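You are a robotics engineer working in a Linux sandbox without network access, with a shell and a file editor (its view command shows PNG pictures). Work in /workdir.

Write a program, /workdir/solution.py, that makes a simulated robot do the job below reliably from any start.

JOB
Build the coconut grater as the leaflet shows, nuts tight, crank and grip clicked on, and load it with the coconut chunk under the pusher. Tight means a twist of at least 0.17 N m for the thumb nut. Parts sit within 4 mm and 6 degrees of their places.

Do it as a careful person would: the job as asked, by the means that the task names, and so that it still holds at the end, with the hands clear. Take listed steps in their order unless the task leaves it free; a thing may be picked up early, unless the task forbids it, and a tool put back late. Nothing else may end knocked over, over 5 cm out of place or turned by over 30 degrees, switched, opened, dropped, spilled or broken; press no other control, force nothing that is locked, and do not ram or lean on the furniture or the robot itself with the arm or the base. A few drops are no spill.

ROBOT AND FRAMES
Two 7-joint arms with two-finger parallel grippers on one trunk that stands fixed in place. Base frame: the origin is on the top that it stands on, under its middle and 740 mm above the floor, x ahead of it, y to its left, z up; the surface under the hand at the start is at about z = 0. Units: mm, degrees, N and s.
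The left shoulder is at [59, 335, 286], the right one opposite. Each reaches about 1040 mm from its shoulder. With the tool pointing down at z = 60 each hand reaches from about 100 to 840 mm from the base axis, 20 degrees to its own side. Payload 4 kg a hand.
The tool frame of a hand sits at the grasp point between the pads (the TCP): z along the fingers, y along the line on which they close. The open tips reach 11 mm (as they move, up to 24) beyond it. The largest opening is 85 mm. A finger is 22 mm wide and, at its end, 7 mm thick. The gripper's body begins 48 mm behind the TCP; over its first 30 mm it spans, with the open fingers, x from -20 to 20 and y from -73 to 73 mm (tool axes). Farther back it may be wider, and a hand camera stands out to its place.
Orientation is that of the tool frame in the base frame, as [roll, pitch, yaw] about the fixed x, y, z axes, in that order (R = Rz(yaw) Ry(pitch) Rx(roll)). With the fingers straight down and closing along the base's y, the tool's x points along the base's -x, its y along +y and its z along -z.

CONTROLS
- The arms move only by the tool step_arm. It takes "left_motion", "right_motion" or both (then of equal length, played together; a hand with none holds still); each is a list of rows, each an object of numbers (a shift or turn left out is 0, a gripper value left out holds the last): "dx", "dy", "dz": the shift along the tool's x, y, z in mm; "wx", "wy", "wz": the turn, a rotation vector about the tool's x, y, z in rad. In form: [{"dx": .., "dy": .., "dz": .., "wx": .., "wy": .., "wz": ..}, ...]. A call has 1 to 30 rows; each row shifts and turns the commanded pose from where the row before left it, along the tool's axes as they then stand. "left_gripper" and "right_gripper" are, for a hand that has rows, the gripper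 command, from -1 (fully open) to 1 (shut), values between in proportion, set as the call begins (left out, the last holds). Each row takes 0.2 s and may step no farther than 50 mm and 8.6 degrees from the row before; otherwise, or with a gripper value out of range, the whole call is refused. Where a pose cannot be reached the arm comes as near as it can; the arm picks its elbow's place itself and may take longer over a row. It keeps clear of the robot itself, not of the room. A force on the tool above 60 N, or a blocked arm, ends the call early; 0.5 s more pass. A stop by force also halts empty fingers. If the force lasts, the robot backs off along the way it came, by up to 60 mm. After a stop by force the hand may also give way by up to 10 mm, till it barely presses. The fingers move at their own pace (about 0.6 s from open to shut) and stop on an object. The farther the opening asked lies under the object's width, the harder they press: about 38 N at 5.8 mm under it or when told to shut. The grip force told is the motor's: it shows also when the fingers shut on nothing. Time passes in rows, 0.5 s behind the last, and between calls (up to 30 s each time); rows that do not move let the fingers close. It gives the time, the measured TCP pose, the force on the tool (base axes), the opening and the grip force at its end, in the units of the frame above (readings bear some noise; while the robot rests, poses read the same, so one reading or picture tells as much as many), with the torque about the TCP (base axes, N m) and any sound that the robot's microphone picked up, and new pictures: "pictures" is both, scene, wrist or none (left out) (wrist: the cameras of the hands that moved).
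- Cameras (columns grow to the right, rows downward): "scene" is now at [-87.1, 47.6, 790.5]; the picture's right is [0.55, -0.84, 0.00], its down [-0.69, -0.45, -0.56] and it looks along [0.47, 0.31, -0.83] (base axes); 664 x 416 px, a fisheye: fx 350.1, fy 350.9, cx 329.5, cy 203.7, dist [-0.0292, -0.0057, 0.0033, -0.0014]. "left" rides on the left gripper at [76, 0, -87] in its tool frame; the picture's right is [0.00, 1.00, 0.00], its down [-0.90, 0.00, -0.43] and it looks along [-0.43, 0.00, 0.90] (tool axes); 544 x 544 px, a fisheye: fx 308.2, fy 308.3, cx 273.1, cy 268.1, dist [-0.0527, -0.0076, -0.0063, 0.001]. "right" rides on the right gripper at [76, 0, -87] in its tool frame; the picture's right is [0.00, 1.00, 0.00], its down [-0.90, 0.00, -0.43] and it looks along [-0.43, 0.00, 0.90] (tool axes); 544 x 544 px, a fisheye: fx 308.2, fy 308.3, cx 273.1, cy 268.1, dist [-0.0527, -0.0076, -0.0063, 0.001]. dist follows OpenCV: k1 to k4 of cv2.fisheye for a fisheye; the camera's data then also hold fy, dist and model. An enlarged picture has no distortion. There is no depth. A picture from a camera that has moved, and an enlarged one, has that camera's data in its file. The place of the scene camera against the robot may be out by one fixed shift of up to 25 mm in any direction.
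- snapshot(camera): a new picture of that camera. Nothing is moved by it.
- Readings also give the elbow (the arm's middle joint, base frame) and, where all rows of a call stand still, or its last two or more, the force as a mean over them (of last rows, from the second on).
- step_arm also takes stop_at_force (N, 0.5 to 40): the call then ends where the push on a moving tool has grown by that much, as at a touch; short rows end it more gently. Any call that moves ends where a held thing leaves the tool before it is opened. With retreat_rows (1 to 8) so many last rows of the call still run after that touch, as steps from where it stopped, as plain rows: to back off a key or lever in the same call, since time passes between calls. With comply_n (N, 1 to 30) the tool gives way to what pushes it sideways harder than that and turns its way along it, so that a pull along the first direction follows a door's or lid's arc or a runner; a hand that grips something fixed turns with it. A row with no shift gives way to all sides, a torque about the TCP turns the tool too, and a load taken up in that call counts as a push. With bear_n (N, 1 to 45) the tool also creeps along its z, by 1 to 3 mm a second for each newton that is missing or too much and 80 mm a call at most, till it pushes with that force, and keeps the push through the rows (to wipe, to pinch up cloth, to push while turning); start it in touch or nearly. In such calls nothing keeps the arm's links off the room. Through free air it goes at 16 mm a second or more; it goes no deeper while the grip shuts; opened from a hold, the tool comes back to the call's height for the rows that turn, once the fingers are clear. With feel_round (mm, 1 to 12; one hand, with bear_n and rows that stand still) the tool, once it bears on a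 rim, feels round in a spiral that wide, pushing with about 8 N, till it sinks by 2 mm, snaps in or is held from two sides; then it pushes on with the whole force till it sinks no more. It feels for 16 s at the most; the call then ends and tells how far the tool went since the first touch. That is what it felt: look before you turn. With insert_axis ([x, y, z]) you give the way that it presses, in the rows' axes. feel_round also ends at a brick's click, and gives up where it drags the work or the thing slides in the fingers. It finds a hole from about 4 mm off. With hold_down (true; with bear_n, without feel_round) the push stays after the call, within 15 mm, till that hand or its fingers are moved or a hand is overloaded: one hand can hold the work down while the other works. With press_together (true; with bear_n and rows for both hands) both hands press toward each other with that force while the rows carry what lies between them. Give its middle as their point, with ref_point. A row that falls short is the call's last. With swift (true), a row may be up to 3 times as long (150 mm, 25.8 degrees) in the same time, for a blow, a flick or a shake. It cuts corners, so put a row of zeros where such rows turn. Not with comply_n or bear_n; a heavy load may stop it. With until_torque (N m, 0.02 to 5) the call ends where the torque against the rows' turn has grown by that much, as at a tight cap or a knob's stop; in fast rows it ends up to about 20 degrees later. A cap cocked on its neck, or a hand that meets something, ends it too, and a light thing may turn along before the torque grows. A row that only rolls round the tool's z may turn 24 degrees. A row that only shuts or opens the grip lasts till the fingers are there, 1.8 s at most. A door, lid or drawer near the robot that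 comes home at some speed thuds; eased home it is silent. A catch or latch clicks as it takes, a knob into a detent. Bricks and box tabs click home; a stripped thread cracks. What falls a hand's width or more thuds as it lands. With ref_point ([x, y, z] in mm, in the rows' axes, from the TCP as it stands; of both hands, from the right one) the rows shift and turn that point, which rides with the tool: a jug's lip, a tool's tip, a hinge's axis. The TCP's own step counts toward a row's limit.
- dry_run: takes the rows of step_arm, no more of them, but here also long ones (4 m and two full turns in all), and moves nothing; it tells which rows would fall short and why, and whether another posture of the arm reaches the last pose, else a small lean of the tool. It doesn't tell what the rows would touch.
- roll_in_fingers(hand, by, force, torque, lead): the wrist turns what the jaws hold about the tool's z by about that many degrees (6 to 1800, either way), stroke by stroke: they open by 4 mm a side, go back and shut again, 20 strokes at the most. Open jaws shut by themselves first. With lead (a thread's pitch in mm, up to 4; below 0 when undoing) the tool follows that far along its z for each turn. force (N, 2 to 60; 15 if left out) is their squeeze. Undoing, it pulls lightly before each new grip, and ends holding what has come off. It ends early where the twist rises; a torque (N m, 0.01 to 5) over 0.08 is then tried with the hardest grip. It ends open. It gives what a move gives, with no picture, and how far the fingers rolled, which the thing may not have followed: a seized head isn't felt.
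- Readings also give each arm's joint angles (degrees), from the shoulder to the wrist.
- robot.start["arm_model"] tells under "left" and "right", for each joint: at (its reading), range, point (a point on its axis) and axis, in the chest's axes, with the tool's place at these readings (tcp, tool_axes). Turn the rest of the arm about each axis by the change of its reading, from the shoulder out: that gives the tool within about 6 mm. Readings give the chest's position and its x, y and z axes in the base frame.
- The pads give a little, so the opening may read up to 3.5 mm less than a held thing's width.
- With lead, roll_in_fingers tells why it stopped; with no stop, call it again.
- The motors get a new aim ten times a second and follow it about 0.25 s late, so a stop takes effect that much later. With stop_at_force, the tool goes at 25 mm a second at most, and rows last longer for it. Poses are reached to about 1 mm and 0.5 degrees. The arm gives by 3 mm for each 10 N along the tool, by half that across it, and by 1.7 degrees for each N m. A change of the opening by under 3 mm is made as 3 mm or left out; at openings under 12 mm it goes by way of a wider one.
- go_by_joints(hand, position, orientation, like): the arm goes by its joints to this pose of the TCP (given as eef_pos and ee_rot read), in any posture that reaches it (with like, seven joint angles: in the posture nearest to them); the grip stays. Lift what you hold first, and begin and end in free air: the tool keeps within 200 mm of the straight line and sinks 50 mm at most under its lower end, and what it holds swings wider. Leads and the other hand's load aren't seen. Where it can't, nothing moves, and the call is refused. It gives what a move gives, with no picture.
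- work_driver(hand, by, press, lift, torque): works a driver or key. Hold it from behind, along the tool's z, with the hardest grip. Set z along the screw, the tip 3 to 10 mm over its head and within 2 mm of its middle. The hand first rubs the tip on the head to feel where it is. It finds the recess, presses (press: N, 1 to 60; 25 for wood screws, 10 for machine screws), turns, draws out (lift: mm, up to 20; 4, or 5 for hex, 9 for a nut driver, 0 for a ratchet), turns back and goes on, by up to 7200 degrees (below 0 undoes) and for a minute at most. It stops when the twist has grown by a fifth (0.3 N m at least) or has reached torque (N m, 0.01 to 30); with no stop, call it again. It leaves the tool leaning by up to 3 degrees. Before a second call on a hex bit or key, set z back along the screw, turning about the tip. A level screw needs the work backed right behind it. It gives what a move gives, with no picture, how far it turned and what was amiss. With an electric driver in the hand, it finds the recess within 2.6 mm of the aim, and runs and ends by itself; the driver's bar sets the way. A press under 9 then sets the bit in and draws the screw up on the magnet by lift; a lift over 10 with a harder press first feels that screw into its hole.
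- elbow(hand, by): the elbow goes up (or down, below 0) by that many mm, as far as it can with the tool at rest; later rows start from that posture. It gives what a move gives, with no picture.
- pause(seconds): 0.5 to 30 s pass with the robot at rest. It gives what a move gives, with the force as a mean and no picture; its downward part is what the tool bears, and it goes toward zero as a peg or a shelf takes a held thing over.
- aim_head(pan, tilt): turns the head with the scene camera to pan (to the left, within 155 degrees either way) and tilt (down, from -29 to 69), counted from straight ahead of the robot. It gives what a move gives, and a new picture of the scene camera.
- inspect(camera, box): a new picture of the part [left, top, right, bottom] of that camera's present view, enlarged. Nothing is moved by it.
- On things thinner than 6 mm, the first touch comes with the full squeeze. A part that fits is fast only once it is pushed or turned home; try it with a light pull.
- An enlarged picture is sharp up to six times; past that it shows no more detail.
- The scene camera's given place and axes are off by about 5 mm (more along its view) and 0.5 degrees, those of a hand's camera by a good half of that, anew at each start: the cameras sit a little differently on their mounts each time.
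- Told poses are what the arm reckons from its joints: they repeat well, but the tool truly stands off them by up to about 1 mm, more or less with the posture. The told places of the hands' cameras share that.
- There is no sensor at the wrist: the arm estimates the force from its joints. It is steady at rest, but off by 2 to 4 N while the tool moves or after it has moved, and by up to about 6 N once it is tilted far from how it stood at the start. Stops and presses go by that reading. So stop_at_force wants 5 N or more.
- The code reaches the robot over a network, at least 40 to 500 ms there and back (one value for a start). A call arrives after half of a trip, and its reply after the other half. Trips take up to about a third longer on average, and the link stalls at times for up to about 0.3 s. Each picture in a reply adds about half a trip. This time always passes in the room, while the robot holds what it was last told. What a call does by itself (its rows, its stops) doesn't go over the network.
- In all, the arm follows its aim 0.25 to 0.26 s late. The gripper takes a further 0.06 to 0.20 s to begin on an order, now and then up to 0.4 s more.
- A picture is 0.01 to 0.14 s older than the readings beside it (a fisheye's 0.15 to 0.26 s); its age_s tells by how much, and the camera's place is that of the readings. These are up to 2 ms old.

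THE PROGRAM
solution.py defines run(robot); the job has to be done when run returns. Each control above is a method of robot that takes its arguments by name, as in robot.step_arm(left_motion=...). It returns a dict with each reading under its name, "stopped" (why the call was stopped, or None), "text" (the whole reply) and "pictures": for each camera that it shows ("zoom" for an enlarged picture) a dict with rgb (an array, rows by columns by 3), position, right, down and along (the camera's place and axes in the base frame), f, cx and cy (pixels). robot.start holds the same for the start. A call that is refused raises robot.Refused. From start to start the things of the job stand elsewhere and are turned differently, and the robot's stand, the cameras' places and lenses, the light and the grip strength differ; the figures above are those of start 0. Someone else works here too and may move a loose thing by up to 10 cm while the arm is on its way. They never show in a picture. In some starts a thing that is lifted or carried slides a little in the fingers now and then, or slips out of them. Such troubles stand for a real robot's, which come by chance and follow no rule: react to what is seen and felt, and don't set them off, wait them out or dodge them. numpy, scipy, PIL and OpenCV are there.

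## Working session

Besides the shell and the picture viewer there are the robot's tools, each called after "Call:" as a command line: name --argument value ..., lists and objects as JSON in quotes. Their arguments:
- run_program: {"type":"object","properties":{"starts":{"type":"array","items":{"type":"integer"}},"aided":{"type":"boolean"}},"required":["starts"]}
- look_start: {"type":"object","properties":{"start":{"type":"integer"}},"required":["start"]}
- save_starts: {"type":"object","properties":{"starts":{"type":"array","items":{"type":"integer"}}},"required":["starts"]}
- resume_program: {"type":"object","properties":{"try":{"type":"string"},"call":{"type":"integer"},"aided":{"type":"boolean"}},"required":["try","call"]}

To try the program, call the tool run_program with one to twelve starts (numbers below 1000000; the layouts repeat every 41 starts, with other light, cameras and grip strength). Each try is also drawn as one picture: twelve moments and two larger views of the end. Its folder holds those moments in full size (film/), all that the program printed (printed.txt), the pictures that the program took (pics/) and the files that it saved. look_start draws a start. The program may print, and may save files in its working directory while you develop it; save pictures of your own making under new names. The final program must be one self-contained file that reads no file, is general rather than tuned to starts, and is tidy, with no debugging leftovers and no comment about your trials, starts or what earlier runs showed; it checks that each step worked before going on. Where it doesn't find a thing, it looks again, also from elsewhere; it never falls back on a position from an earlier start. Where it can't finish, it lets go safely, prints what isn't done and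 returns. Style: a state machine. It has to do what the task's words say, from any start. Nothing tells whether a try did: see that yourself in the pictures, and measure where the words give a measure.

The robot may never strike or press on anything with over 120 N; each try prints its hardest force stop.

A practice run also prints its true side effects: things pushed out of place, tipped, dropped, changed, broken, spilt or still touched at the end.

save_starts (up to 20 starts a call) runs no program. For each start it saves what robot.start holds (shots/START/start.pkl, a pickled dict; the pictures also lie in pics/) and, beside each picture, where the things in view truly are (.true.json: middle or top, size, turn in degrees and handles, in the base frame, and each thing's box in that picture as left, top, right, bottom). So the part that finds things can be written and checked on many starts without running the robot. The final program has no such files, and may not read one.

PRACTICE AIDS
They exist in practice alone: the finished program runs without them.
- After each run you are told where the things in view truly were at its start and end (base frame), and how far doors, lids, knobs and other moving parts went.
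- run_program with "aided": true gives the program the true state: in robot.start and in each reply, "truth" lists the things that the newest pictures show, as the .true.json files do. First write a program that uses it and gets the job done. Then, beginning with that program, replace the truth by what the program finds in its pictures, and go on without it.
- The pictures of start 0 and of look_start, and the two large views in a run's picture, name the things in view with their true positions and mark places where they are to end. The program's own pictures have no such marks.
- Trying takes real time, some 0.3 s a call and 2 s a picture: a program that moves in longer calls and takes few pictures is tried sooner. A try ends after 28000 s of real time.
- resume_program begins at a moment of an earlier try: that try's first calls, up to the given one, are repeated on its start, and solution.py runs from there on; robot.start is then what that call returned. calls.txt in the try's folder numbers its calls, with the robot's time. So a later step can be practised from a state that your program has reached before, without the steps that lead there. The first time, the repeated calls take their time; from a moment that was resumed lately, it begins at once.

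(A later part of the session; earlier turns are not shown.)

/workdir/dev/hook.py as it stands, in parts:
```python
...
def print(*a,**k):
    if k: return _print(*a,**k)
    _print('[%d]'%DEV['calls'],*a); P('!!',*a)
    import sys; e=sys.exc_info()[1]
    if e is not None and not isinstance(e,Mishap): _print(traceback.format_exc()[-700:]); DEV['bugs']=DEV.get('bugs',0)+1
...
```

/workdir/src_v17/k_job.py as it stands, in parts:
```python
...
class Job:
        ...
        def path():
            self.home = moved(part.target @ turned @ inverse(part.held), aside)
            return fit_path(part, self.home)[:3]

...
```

```bash
cd /workdir && md5sum solution.py dev/solution_060.py && ls runs | grep '^060' && ls runs/060_start231 && cat dev/meas.py
```

```text
7095c624c94d275e0b2358e4b88be24c  solution.py
7095c624c94d275e0b2358e4b88be24c  dev/solution_060.py
060_start200
060_start203
060_start207
060_start210
060_start214
060_start217
060_start221
060_start224
060_start228
060_start231
060_start235
060_start238
calls.txt
film
film.png
pics
printed.txt
solution.py
# usage: python3 dev/meas.py file   (lines: start: truly-at-end text)
import re,sys,numpy as np
for line in open(sys.argv[1]):
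    s,rest=line.split(':',1)
    it=[(n.strip(),np.array(eval(p)),float(t)) for n,p,t in re.findall(r'([a-z ]+) middle (\[[^\]]*\]), turned (-?[\d.]+)',rest)]
    b=it[0]; a=np.radians(b[2]); R=np.array([[np.cos(a),np.sin(a)],[-np.sin(a),np.cos(a)]])
    print(s,' '.join('%s(%.0f,%.0f,%.0f)'%(n.split()[-1][:5],*(R@(p-b[1])[:2]),p[2]) for n,p,t in it[1:]))
```

```bash
cd /workdir && for s in 200 235 231 217; do echo == $s; ls runs/060_start$s/film | head -20; ls runs/060_start$s/pics | tail -8; tail -25 runs/060_start$s/printed.txt; done
```

```text
== 200
00_0s.png
01_44s.png
02_116s.png
03_170s.png
04_251s.png
05_350s.png
06_545s.png
07_750s.png
08_927s.png
09_1084s.png
10_1338s.png
11_1486s.png
676_zoom.json
676_zoom.png
677_zoom.json
677_zoom.png
678_zoom.json
678_zoom.png
685_zoom.json
685_zoom.png
The grater is built and loaded.
== 235
00_0s.png
01_47s.png
02_91s.png
03_136s.png
04_211s.png
05_310s.png
06_480s.png
07_662s.png
08_859s.png
09_1005s.png
10_1180s.png
11_1358s.png
751_zoom.json
751_zoom.png
752_zoom.json
752_zoom.png
753_zoom.json
753_zoom.png
760_zoom.json
760_zoom.png
grasp: the feed hood is not where it was
The grater is built and loaded.
== 231
00_0s.png
01_41s.png
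02_98s.png
03_149s.png
04_246s.png
05_340s.png
06_522s.png
07_716s.png
08_883s.png
09_1035s.png
10_1277s.png
11_1454s.png
770_zoom.json
770_zoom.png
771_zoom.json
771_zoom.png
772_zoom.json
772_zoom.png
779_zoom.json
779_zoom.png
insert: the post stopped 29 mm short of its seat
carry: the right arm was stopped on its way (stopped (right hand): the held thing left the tool; the commanded pose is now the measured one)
insert: the lock pin stopped 14 mm short of its seat
carry: the left arm was stopped on its way (stopped (left hand): the held thing left the tool; the commanded pose is now the measured one)
lift: the right arm did not get through (stopped in row 7 (right hand): the held thing left the tool; the commanded pose is now the measured one)
The grater is built and loaded.
== 217
00_0s.png
01_52s.png
02_103s.png
03_170s.png
04_280s.png
05_434s.png
06_606s.png
07_831s.png
08_1031s.png
09_1271s.png
10_1484s.png
11_1819s.png
989_zoom.json
989_zoom.png
992_zoom.json
992_zoom.png
993_zoom.json
993_zoom.png
994_zoom.json
994_zoom.png
carry: the right arm was stopped on its way (stopped (right hand): the held thing left the tool; the commanded pose is now the measured one)
grasp: the grater drum is not where it was
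lift: the right arm did not get through (stopped in row 9 (right hand): the held thing left the tool; the commanded pose is now the measured one)
carry: the right arm was stopped on its way (stopped (right hand): the held thing left the tool; the commanded pose is now the measured one)
set_down: the right arm did not get through (stopped in row 8 (right hand): the held thing left the tool; the commanded pose is now the measured one)
lift: the right arm did not get through (stopped in row 5 (right hand): the held thing left the tool; the commanded pose is now the measured one)
set_down: the left arm did not get through (stopped in row 8 (left hand): the held thing left the tool; the commanded pose is now the measured one)
grasp: the thumb nut is not where it was
The grater is built and loaded.
```

View /workdir/runs/060_start200/film.png

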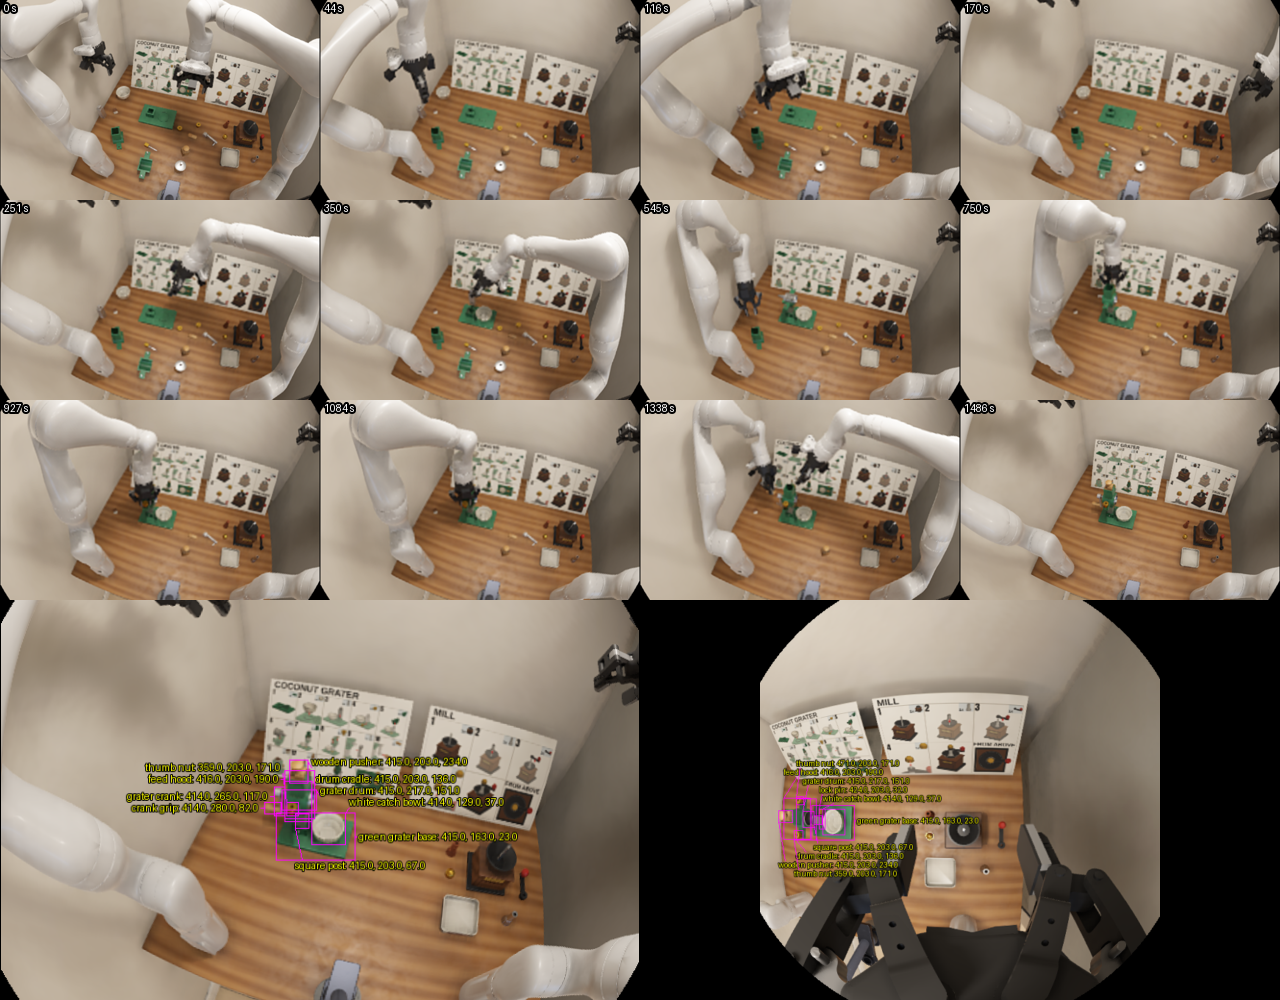

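```bash
cd /workdir && for s in 200 235; do echo == $s; ls runs/060_start$s/pics/*.png | tail -24 | xargs -n1 basename | tr '\n' ' '; echo; tail -75 runs/060_start$s/calls.txt | cut -c1-130; done; cat dev/sheet.py
```

```text
== 200
578_zoom.png 589_zoom.png 599_zoom.png 601_zoom.png 606_zoom.png 614_zoom.png 619_zoom.png 621_zoom.png 622_zoom.png 639_zoom.png 644_zoom.png 647_zoom.png 652_zoom.png 655_zoom.png 656_zoom.png 657_zoom.png 664_zoom.png 667_zoom.png 669_zoom.png 674_zoom.png 676_zoom.png 677_zoom.png 678_zoom.png 685_zoom.png 
554 1335.1 s go_by_joints
555 1337.9 s go_by_joints
556 1339.4 s step_arm
557 1340.0 s inspect
558 1342.5 s step_arm
559 1345.4 s step_arm
560 1347.4 s step_arm
561 1349.4 s step_arm
562 1349.9 s inspect
563 1352.2 s step_arm
564 1352.6 s inspect
565 1353.8 s inspect
566 1356.0 s step_arm
567 1358.2 s step_arm
568 1362.4 s step_arm
569 1364.2 s step_arm
570 1365.9 s step_arm
571 1367.7 s step_arm
572 1371.3 s step_arm
573 1374.8 s step_arm
574 1377.2 s step_arm
575 1378.6 s step_arm
576 1380.4 s step_arm
577 1382.6 s step_arm
578 1384.8 s step_arm
579 1386.4 s step_arm
580 1388.1 s step_arm
581 1393.3 s step_arm
582 1393.8 s inspect
583 1397.5 s go_by_joints
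584 1400.0 s go_by_joints
585 1404.2 s go_by_joints
586 1405.8 s step_arm
587 1406.3 s inspect
588 1408.8 s step_arm
589 1409.2 s inspect
590 1412.5 s step_arm
591 1414.5 s step_arm
592 1417.1 s step_arm
593 1419.6 s step_arm
594 1420.1 s inspect
595 1424.3 s go_by_joints
596 1428.0 s go_by_joints
597 1428.4 s inspect
598 1429.3 s inspect
599 1430.0 s inspect
600 1432.7 s step_arm
601 1435.9 s step_arm
602 1437.2 s step_arm
603 1439.0 s step_arm
604 1441.2 s step_arm
605 1443.4 s step_arm
606 1443.8 s inspect
607 1447.3 s go_by_joints
608 1449.0 s step_arm
609 1449.5 s inspect
610 1452.0 s step_arm
611 1452.5 s inspect
612 1455.7 s step_arm
613 1457.6 s step_arm
614 1460.0 s step_arm
615 1462.6 s step_arm
616 1463.0 s inspect
617 1465.9 s go_by_joints
618 1466.4 s inspect
619 1467.2 s inspect
620 1468.0 s inspect
621 1470.8 s step_arm
622 1475.2 s step_arm
623 1476.5 s step_arm
624 1478.3 s step_arm
625 1480.6 s step_arm
626 1482.8 s step_arm
627 1483.2 s inspect
628 1486.1 s go_by_joints
== 235
657_zoom.png 664_zoom.png 670_zoom.png 672_zoom.png 677_zoom.png 684_zoom.png 689_zoom.png 691_zoom.png 692_zoom.png 710_zoom.png 715_zoom.png 717_zoom.png 722_zoom.png 726_zoom.png 727_zoom.png 728_zoom.png 736_zoom.png 740_zoom.png 742_zoom.png 747_zoom.png 751_zoom.png 752_zoom.png 753_zoom.png 760_zoom.png 
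631 1232.3 s step_arm
632 1233.9 s step_arm
633 1235.5 s step_arm
634 1235.5 s inspect
635 1237.3 s step_arm
636 1237.4 s inspect
637 1238.1 s inspect
638 1239.8 s step_arm
639 1241.5 s step_arm
640 1245.3 s step_arm
641 1246.7 s step_arm
642 1249.9 s step_arm
643 1251.3 s step_arm
644 1252.8 s step_arm
645 1254.8 s step_arm
646 1255.8 s step_arm
647 1256.8 s step_arm
648 1258.2 s step_arm
649 1259.9 s step_arm
650 1261.7 s step_arm
651 1263.1 s step_arm
652 1264.5 s step_arm
653 1269.2 s step_arm
654 1269.3 s inspect
655 1273.5 s go_by_joints
656 1276.7 s go_by_joints
657 1280.1 s go_by_joints
658 1281.6 s step_arm
659 1281.7 s inspect
660 1283.6 s step_arm
661 1283.7 s inspect
662 1286.2 s step_arm
663 1287.5 s step_arm
664 1289.7 s step_arm
665 1291.9 s step_arm
666 1292.0 s inspect
667 1296.6 s go_by_joints
668 1300.6 s go_by_joints
669 1302.8 s go_by_joints
670 1302.9 s inspect
671 1303.1 s inspect
672 1303.3 s inspect
673 1305.5 s step_arm
674 1308.1 s step_arm
675 1309.0 s step_arm
676 1310.6 s step_arm
677 1312.4 s step_arm
678 1314.2 s step_arm
679 1314.3 s inspect
680 1317.2 s go_by_joints
681 1319.5 s go_by_joints
682 1320.9 s step_arm
683 1321.0 s inspect
684 1322.9 s step_arm
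685 1323.0 s inspect
686 1325.5 s step_arm
687 1327.0 s step_arm
688 1329.0 s step_arm
689 1331.2 s step_arm
690 1331.3 s inspect
691 1333.7 s go_by_joints
692 1335.9 s go_by_joints
693 1338.1 s go_by_joints
694 1338.2 s inspect
695 1338.4 s inspect
696 1338.5 s inspect
697 1340.7 s step_arm
698 1344.2 s step_arm
699 1345.3 s step_arm
700 1346.7 s step_arm
701 1348.7 s step_arm
702 1350.4 s step_arm
703 1350.5 s inspect
704 1354.6 s go_by_joints
705 1358.2 s go_by_joints
import sys,glob,cv2,numpy as np
fs=[f for a in sys.argv[3:] for f in sorted(glob.glob(a))]
cols,size=int(sys.argv[1]),int(sys.argv[2]); ims=[]
for f in fs:
    i=cv2.imread(f); s=size/max(i.shape[:2]); i=cv2.resize(i,None,fx=s,fy=s,interpolation=cv2.INTER_AREA)
    c=np.zeros((size,size,3),np.uint8); c[:i.shape[0],:i.shape[1]]=i[:size,:size]
    cv2.putText(c,f.split('/')[-1][:-4],(3,14),0,0.45,(255,0,255),1); ims.append(c)
while len(ims)%cols: ims.append(ims[0]*0)
cv2.imwrite('/workdir/pics/a.jpg',np.vstack([np.hstack(ims[i:i+cols]) for i in range(0,len(ims),cols)]),[1,88]); print(len(fs))
```

```bash
cd /workdir && python3 dev/sheet.py 4 320 runs/060_start200/pics/{655,664,676,685}_zoom.png runs/060_start235/pics/{726,736,751,760}_zoom.png runs/060_start217/pics/{989,992,993,994}_zoom.png
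```

```text
12
```

View /workdir/pics/a.jpg

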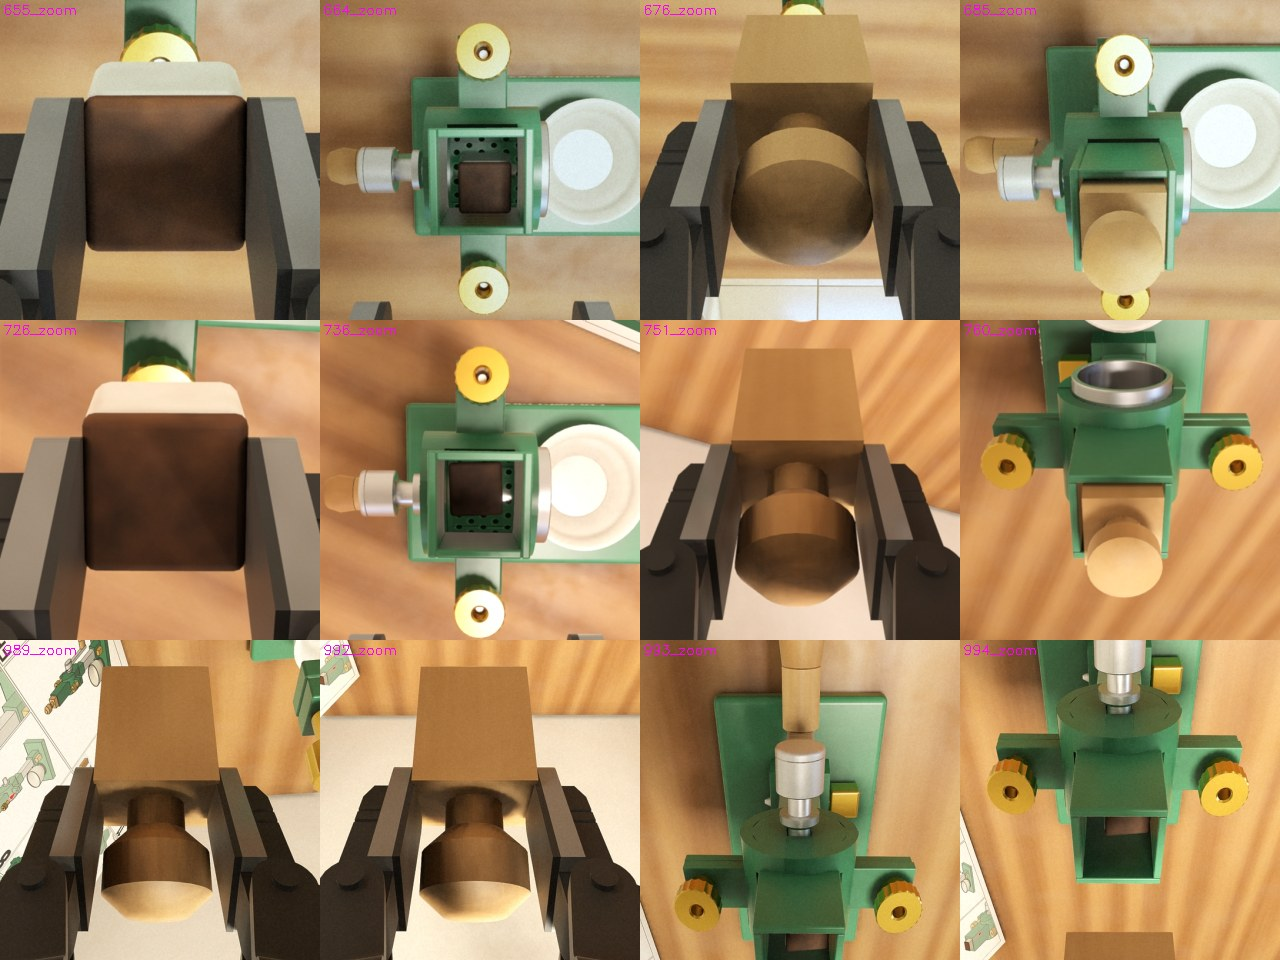

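View /workdir/runs/060_start231/film.png

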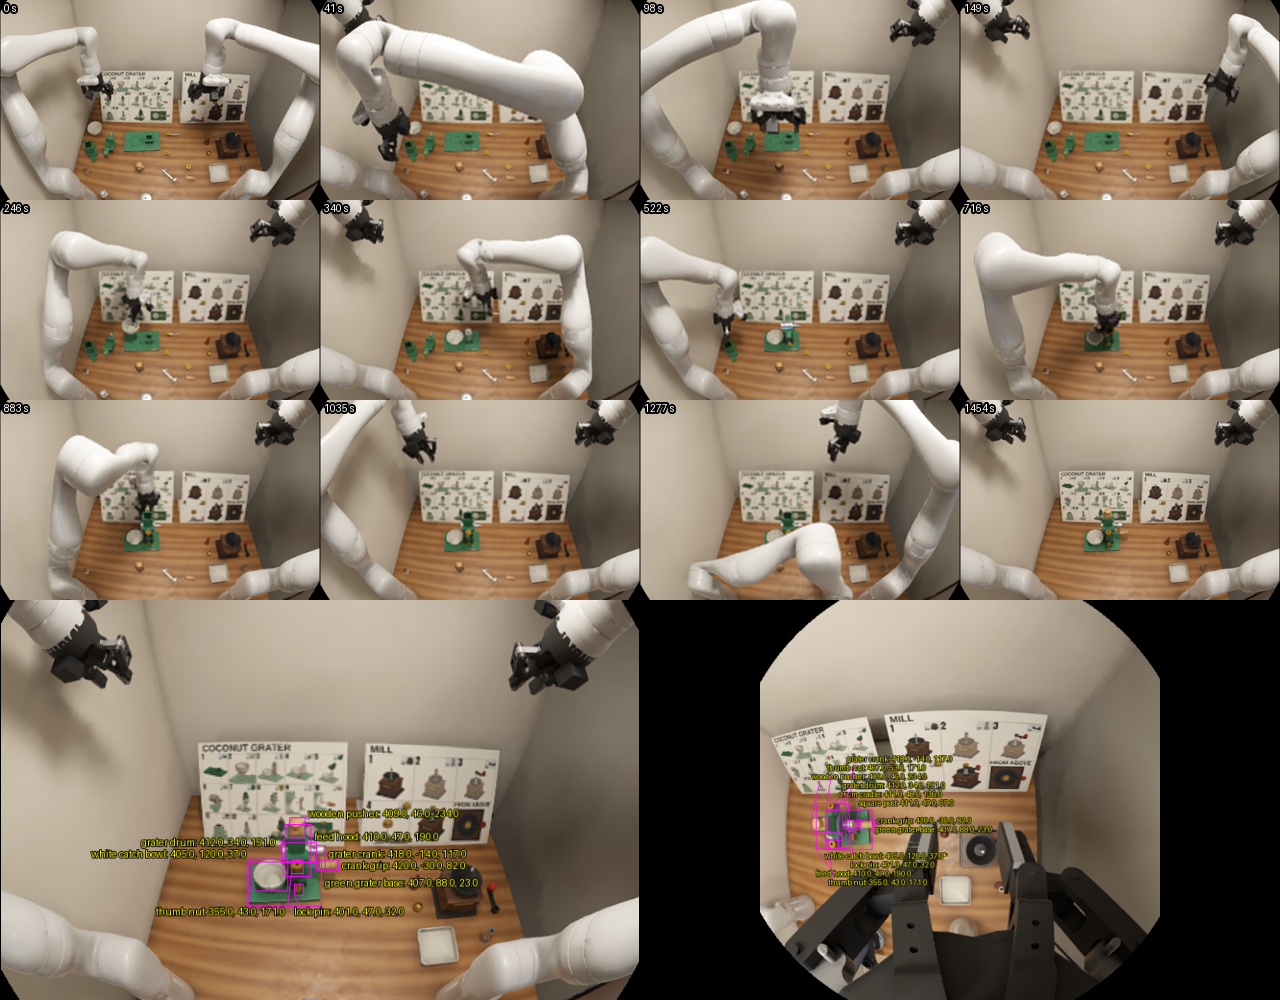

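```bash
cd /workdir && ls runs/060_start231/pics/*.png | xargs -n1 basename | tr '\n' ' '; echo; ls start0 start0/pics shots | head -80; python3 -c "
import json
d=json.load(open('shots/0/pics/000_scene.true.json')) if __import__('os').path.exists('shots/0/pics/000_scene.true.json') else None
print(json.dumps(d)[:3500])"
```

```text
000_left.png 000_right.png 000_scene.png 008_zoom.png 009_zoom.png 010_zoom.png 012_zoom.png 013_left.png 014_right.png 018_right.png 019_zoom.png 020_zoom.png 022_zoom.png 023_zoom.png 025_zoom.png 026_zoom.png 027_zoom.png 029_zoom.png 030_zoom.png 031_zoom.png 032_zoom.png 037_left.png 039_zoom.png 040_zoom.png 042_zoom.png 043_zoom.png 046_left.png 047_zoom.png 048_zoom.png 050_zoom.png 051_zoom.png 055_left.png 056_zoom.png 057_zoom.png 061_left.png 062_zoom.png 063_zoom.png 066_left.png 067_zoom.png 068_zoom.png 070_zoom.png 071_zoom.png 077_right.png 078_zoom.png 079_zoom.png 081_zoom.png 082_zoom.png 084_zoom.png 088_right.png 089_zoom.png 090_zoom.png 092_zoom.png 093_zoom.png 095_zoom.png 098_zoom.png 101_zoom.png 103_zoom.png 106_zoom.png 114_zoom.png 116_zoom.png 121_zoom.png 124_zoom.png 125_zoom.png 126_zoom.png 128_zoom.png 134_zoom.png 143_zoom.png 145_zoom.png 150_zoom.png 154_zoom.png 155_zoom.png 156_zoom.png 158_zoom.png 162_zoom.png 164_zoom.png 165_zoom.png 166_zoom.png 169_zoom.png 176_zoom.png 181_zoom.png 183_zoom.png 189_zoom.png 193_right.png 194_zoom.png 198_zoom.png 202_zoom.png 204_zoom.png 210_zoom.png 214_zoom.png 215_zoom.png 216_zoom.png 218_zoom.png 223_zoom.png 226_zoom.png 227_zoom.png 228_zoom.png 230_zoom.png 237_zoom.png 241_zoom.png 243_zoom.png 248_zoom.png 250_zoom.png 251_zoom.png 254_zoom.png 255_zoom.png 264_zoom.png 268_zoom.png 271_zoom.png 276_zoom.png 282_zoom.png 283_zoom.png 284_zoom.png 292_zoom.png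 299_zoom.png 301_zoom.png 306_zoom.png 310_zoom.png 311_zoom.png 312_zoom.png 321_zoom.png 324_zoom.png 326_zoom.png 332_zoom.png 334_zoom.png 335_zoom.png 337_zoom.png 338_zoom.png 442_zoom.png 446_zoom.png 448_zoom.png 453_zoom.png 456_zoom.png 457_zoom.png 459_zoom.png 460_zoom.png 562_zoom.png 569_zoom.png 571_zoom.png 576_zoom.png 581_zoom.png 586_zoom.png 588_zoom.png 589_zoom.png 606_zoom.png 612_zoom.png 614_zoom.png 620_zoom.png 626_left.png 627_zoom.png 628_zoom.png 629_zoom.png 630_zoom.png 631_zoom.png 635_zoom.png 637_zoom.png 642_zoom.png 651_zoom.png 656_zoom.png 658_zoom.png 659_zoom.png 679_zoom.png 692_zoom.png 694_zoom.png 702_right.png 703_zoom.png 708_zoom.png 710_zoom.png 715_zoom.png 718_zoom.png 719_zoom.png 720_zoom.png 728_zoom.png 734_zoom.png 740_zoom.png 750_zoom.png 760_zoom.png 762_zoom.png 767_zoom.png 770_zoom.png 771_zoom.png 772_zoom.png 779_zoom.png 
shots:
0
1
10
11
12
13
14
15
16
17
18
19
2
20
21
22
23
24
25
26
27
28
29
3
30
31
32
33
34
35
36
37
38
39
4
40
5
6
7
8
9

start0:
pics

start0/pics:
000_left.json
000_left.png
000_right.json
000_right.png
000_scene.json
000_scene.png
{"time_s": 0.0, "things": [{"name": "green grater base", "centre": [435.0, 199.0, 23.0], "size": [190.0, 120.0, 46.0], "yaw": -91.0, "tilt": 0, "foot_top_z": [0.0, 46.0], "box": [344, 174, 425, 240]}, {"name": "white catch bowl", "centre": [437.0, 444.0, 21.0], "size": [86.0, 86.0, 43.0], "yaw": -155.0, "tilt": 0, "foot_top_z": [0.0, 43.0], "box": [295, 146, 325, 174]}, {"name": "square post", "centre": [529.0, 353.0, 51.0], "size": [28.0, 28.0, 101.0], "yaw": 112.0, "tilt": 0, "foot_top_z": [0.0, 101.0], "box": [348, 134, 362, 163]}, {"name": "lock pin", "centre": [160.0, 156.0, 9.0], "size": [18.0, 71.0, 18.0], "yaw": 180.0, "tilt": 0, "foot_top_z": [0.0, 18.0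], "box": [331, 285, 359, 306]}, {"name": "drum cradle", "centre": [295.0, 297.0, 35.0], "size": [56.0, 132.0, 70.0], "yaw": 20.0, "tilt": 0, "foot_top_z": [0.0, 70.0], "box": [298, 205, 353, 233]}, {"name": "grater drum", "centre": [388.0, -48.0, 46.0], "size": [50.0, 50.0, 92.0], "yaw": 17.0, "tilt": 0, "foot_top_z": [0.0, 93.0], "box": [450, 246, 476, 273]}, {"name": "feed hood", "centre": [261.0, 448.0, 39.0], "size": [56.0, 132.0, 78.0], "yaw": 123.0, "tilt": 0, "foot_top_z": [0.0, 78.0], "box": [259, 185, 283, 232]}, {"name": "coconut chunk", "centre": [531.0, 202.0, 12.0], "size": [24.0, 24.0, 24.0], "yaw": -72.0, "tilt": 0, "foot_top_z": [0.0, 24.0], "box": [396, 173, 406, 185]}, {"name": "wooden pusher", "centre": [465.0, 2.0, 35.0], "size": [32.0, 32.0, 69.0], "yaw": 171.0, "tilt": 0, "foot_top_z": [0.0, 69.0], "box": [446, 216, 467, 240]}, {"name": "thumb nut", "centre": [304.0, -87.0, 12.0], "size": [25.0, 24.0, 24.0], "yaw": -47.0, "tilt": 0, "foot_top_z": [0.0, 24.0], "box": [456, 290, 469, 302]}, {"name": "thumb nut", "centre": [367.0, 57.0, 12.0], "size": [25.0, 24.0, 24.0], "yaw": -145.0, "tilt": 0, "foot_top_z": [0.0, 24.0], "box": [417, 242, 429, 254]}, {"name": "grater crank", "centre": [289.0, 26.0, 11.0], "size": [90.0, 24.0, 32.0], "yaw": 54.0, "tilt": 88, "foot_top_z": [-4.0, 25.0], "box": [404, 264, 430, 300]}, {"name": "crank grip", "centre": [188.0, -9.0, 11.0], "size": [24.0, 24.0, 45.0], "yaw": 24.0, "tilt": 88, "foot_top_z": [-1.0, 24.0], "box": [408, 311, 419, 332]}, {"name": "brass top nut", "centre": [380.0, -170.0, 11.0], "size": [27.0, 26.0, 21.0], "yaw": -90.0, "tilt": 0, "foot_top_z": [0.0, 21.0], "box": [493, 282, 505, 293]}, {"name": "rusty cone", "centre": [450.0, -170.0, 26.0], "size": [32.0, 30.0, 52.0], "yaw": -90.0, "tilt": 0,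 "foot_top_z": [0.0, 52.0], "box": [501, 255, 518, 273]}, {"name": "scrap tin", "centre": [260.0, -205.0, 11.0], "size": [100.0, 100.0, 22.0], "yaw": -90.0, "tilt": 0, "foot_top_z": [0.0, 22.0], "box": [468, 303, 521, 363]}]}
```

```bash
cd /workdir && python3 dev/sheet.py 4 320 runs/060_start231/pics/{154,155,156,158,162,164,165,166,169,176,181,183,189,210,214,215,216,218,223,226,227,228,230,237}_zoom.png
```

```text
24
```

View /workdir/pics/a.jpg

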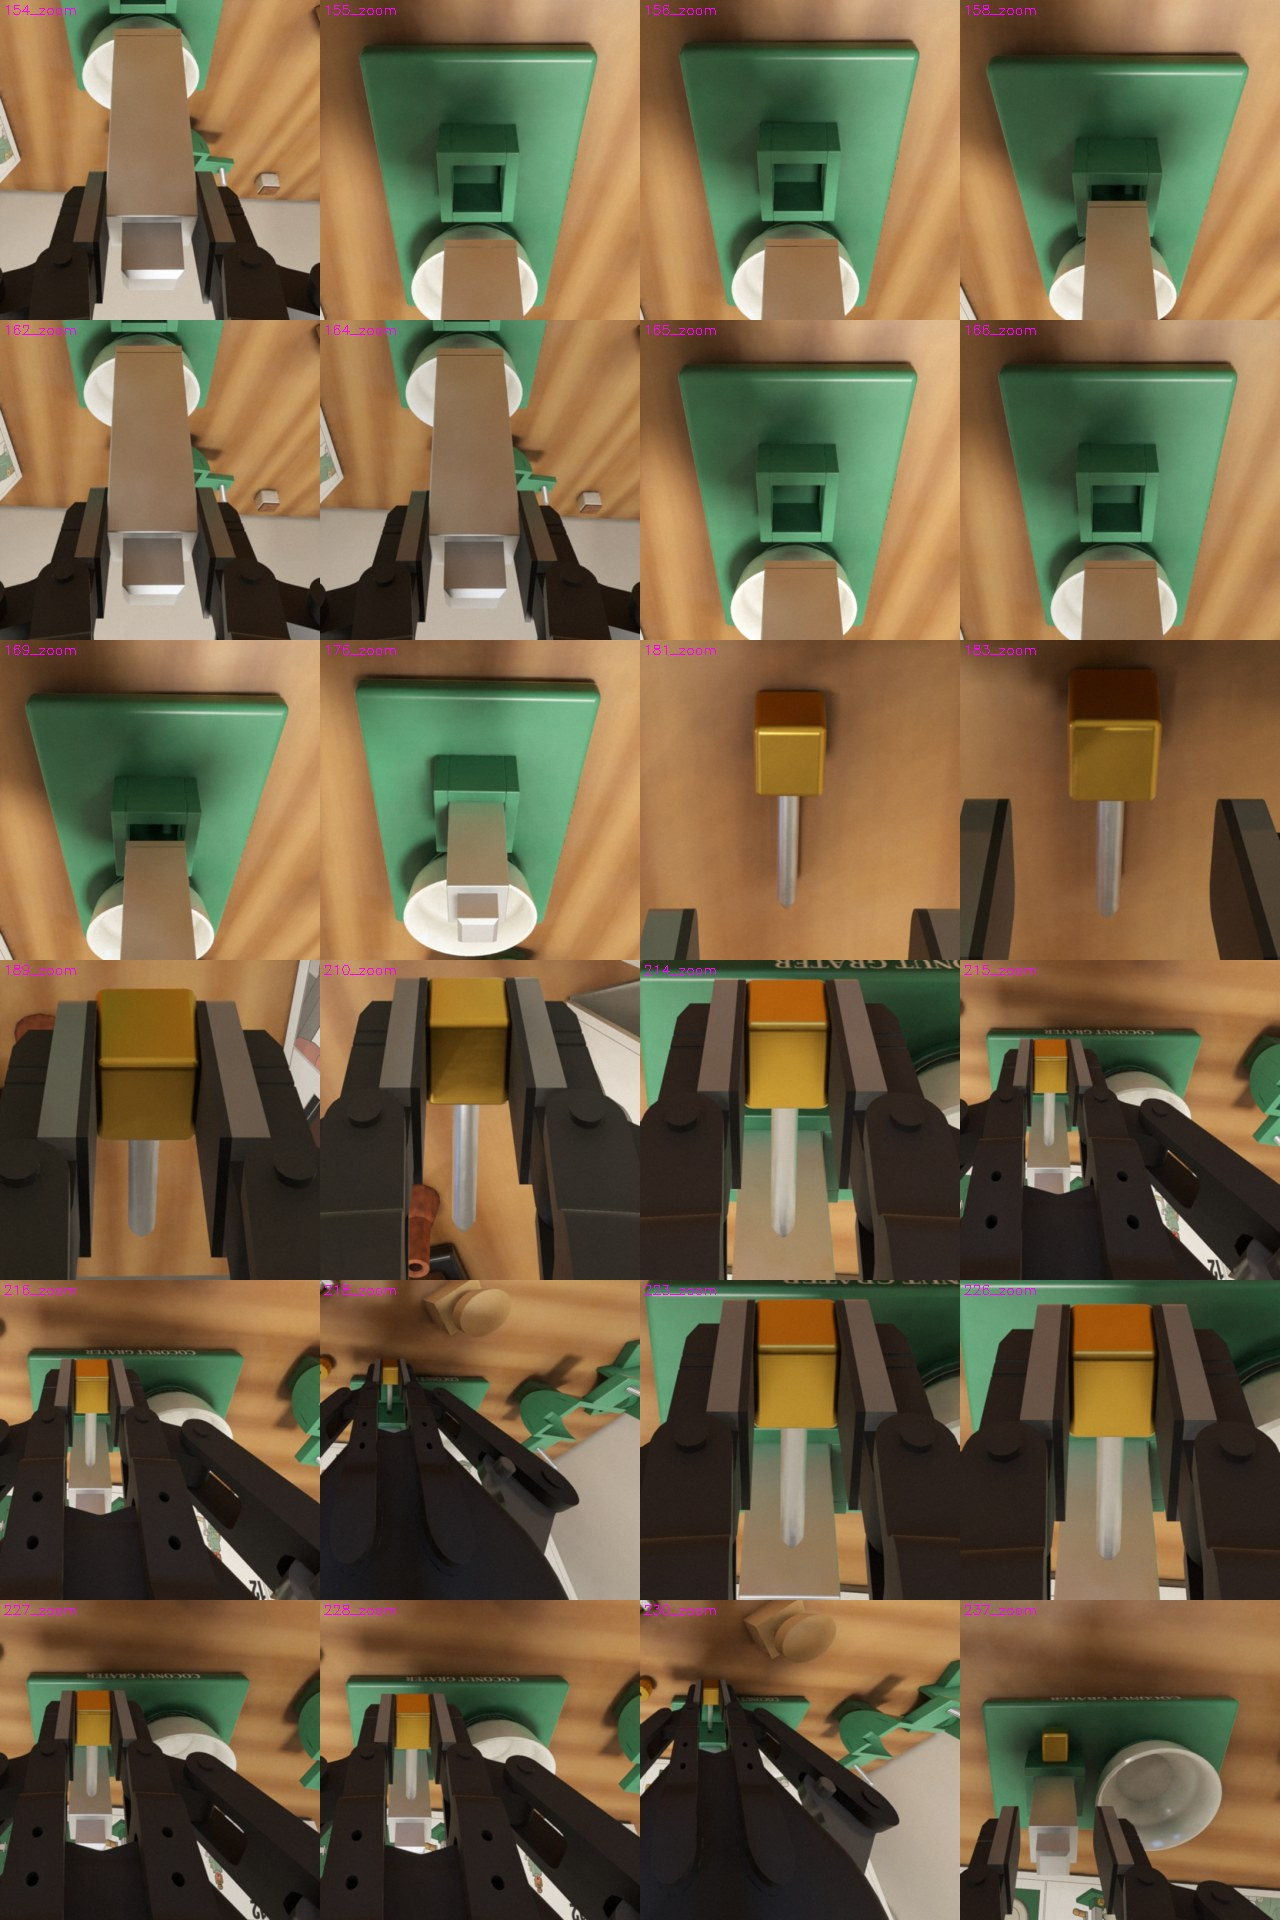

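```bash
cd /workdir && python3 dev/sheet.py 3 480 runs/060_start231/pics/{237,264,292,321,679,720,728,750,779}_zoom.png
```

```text
9
```

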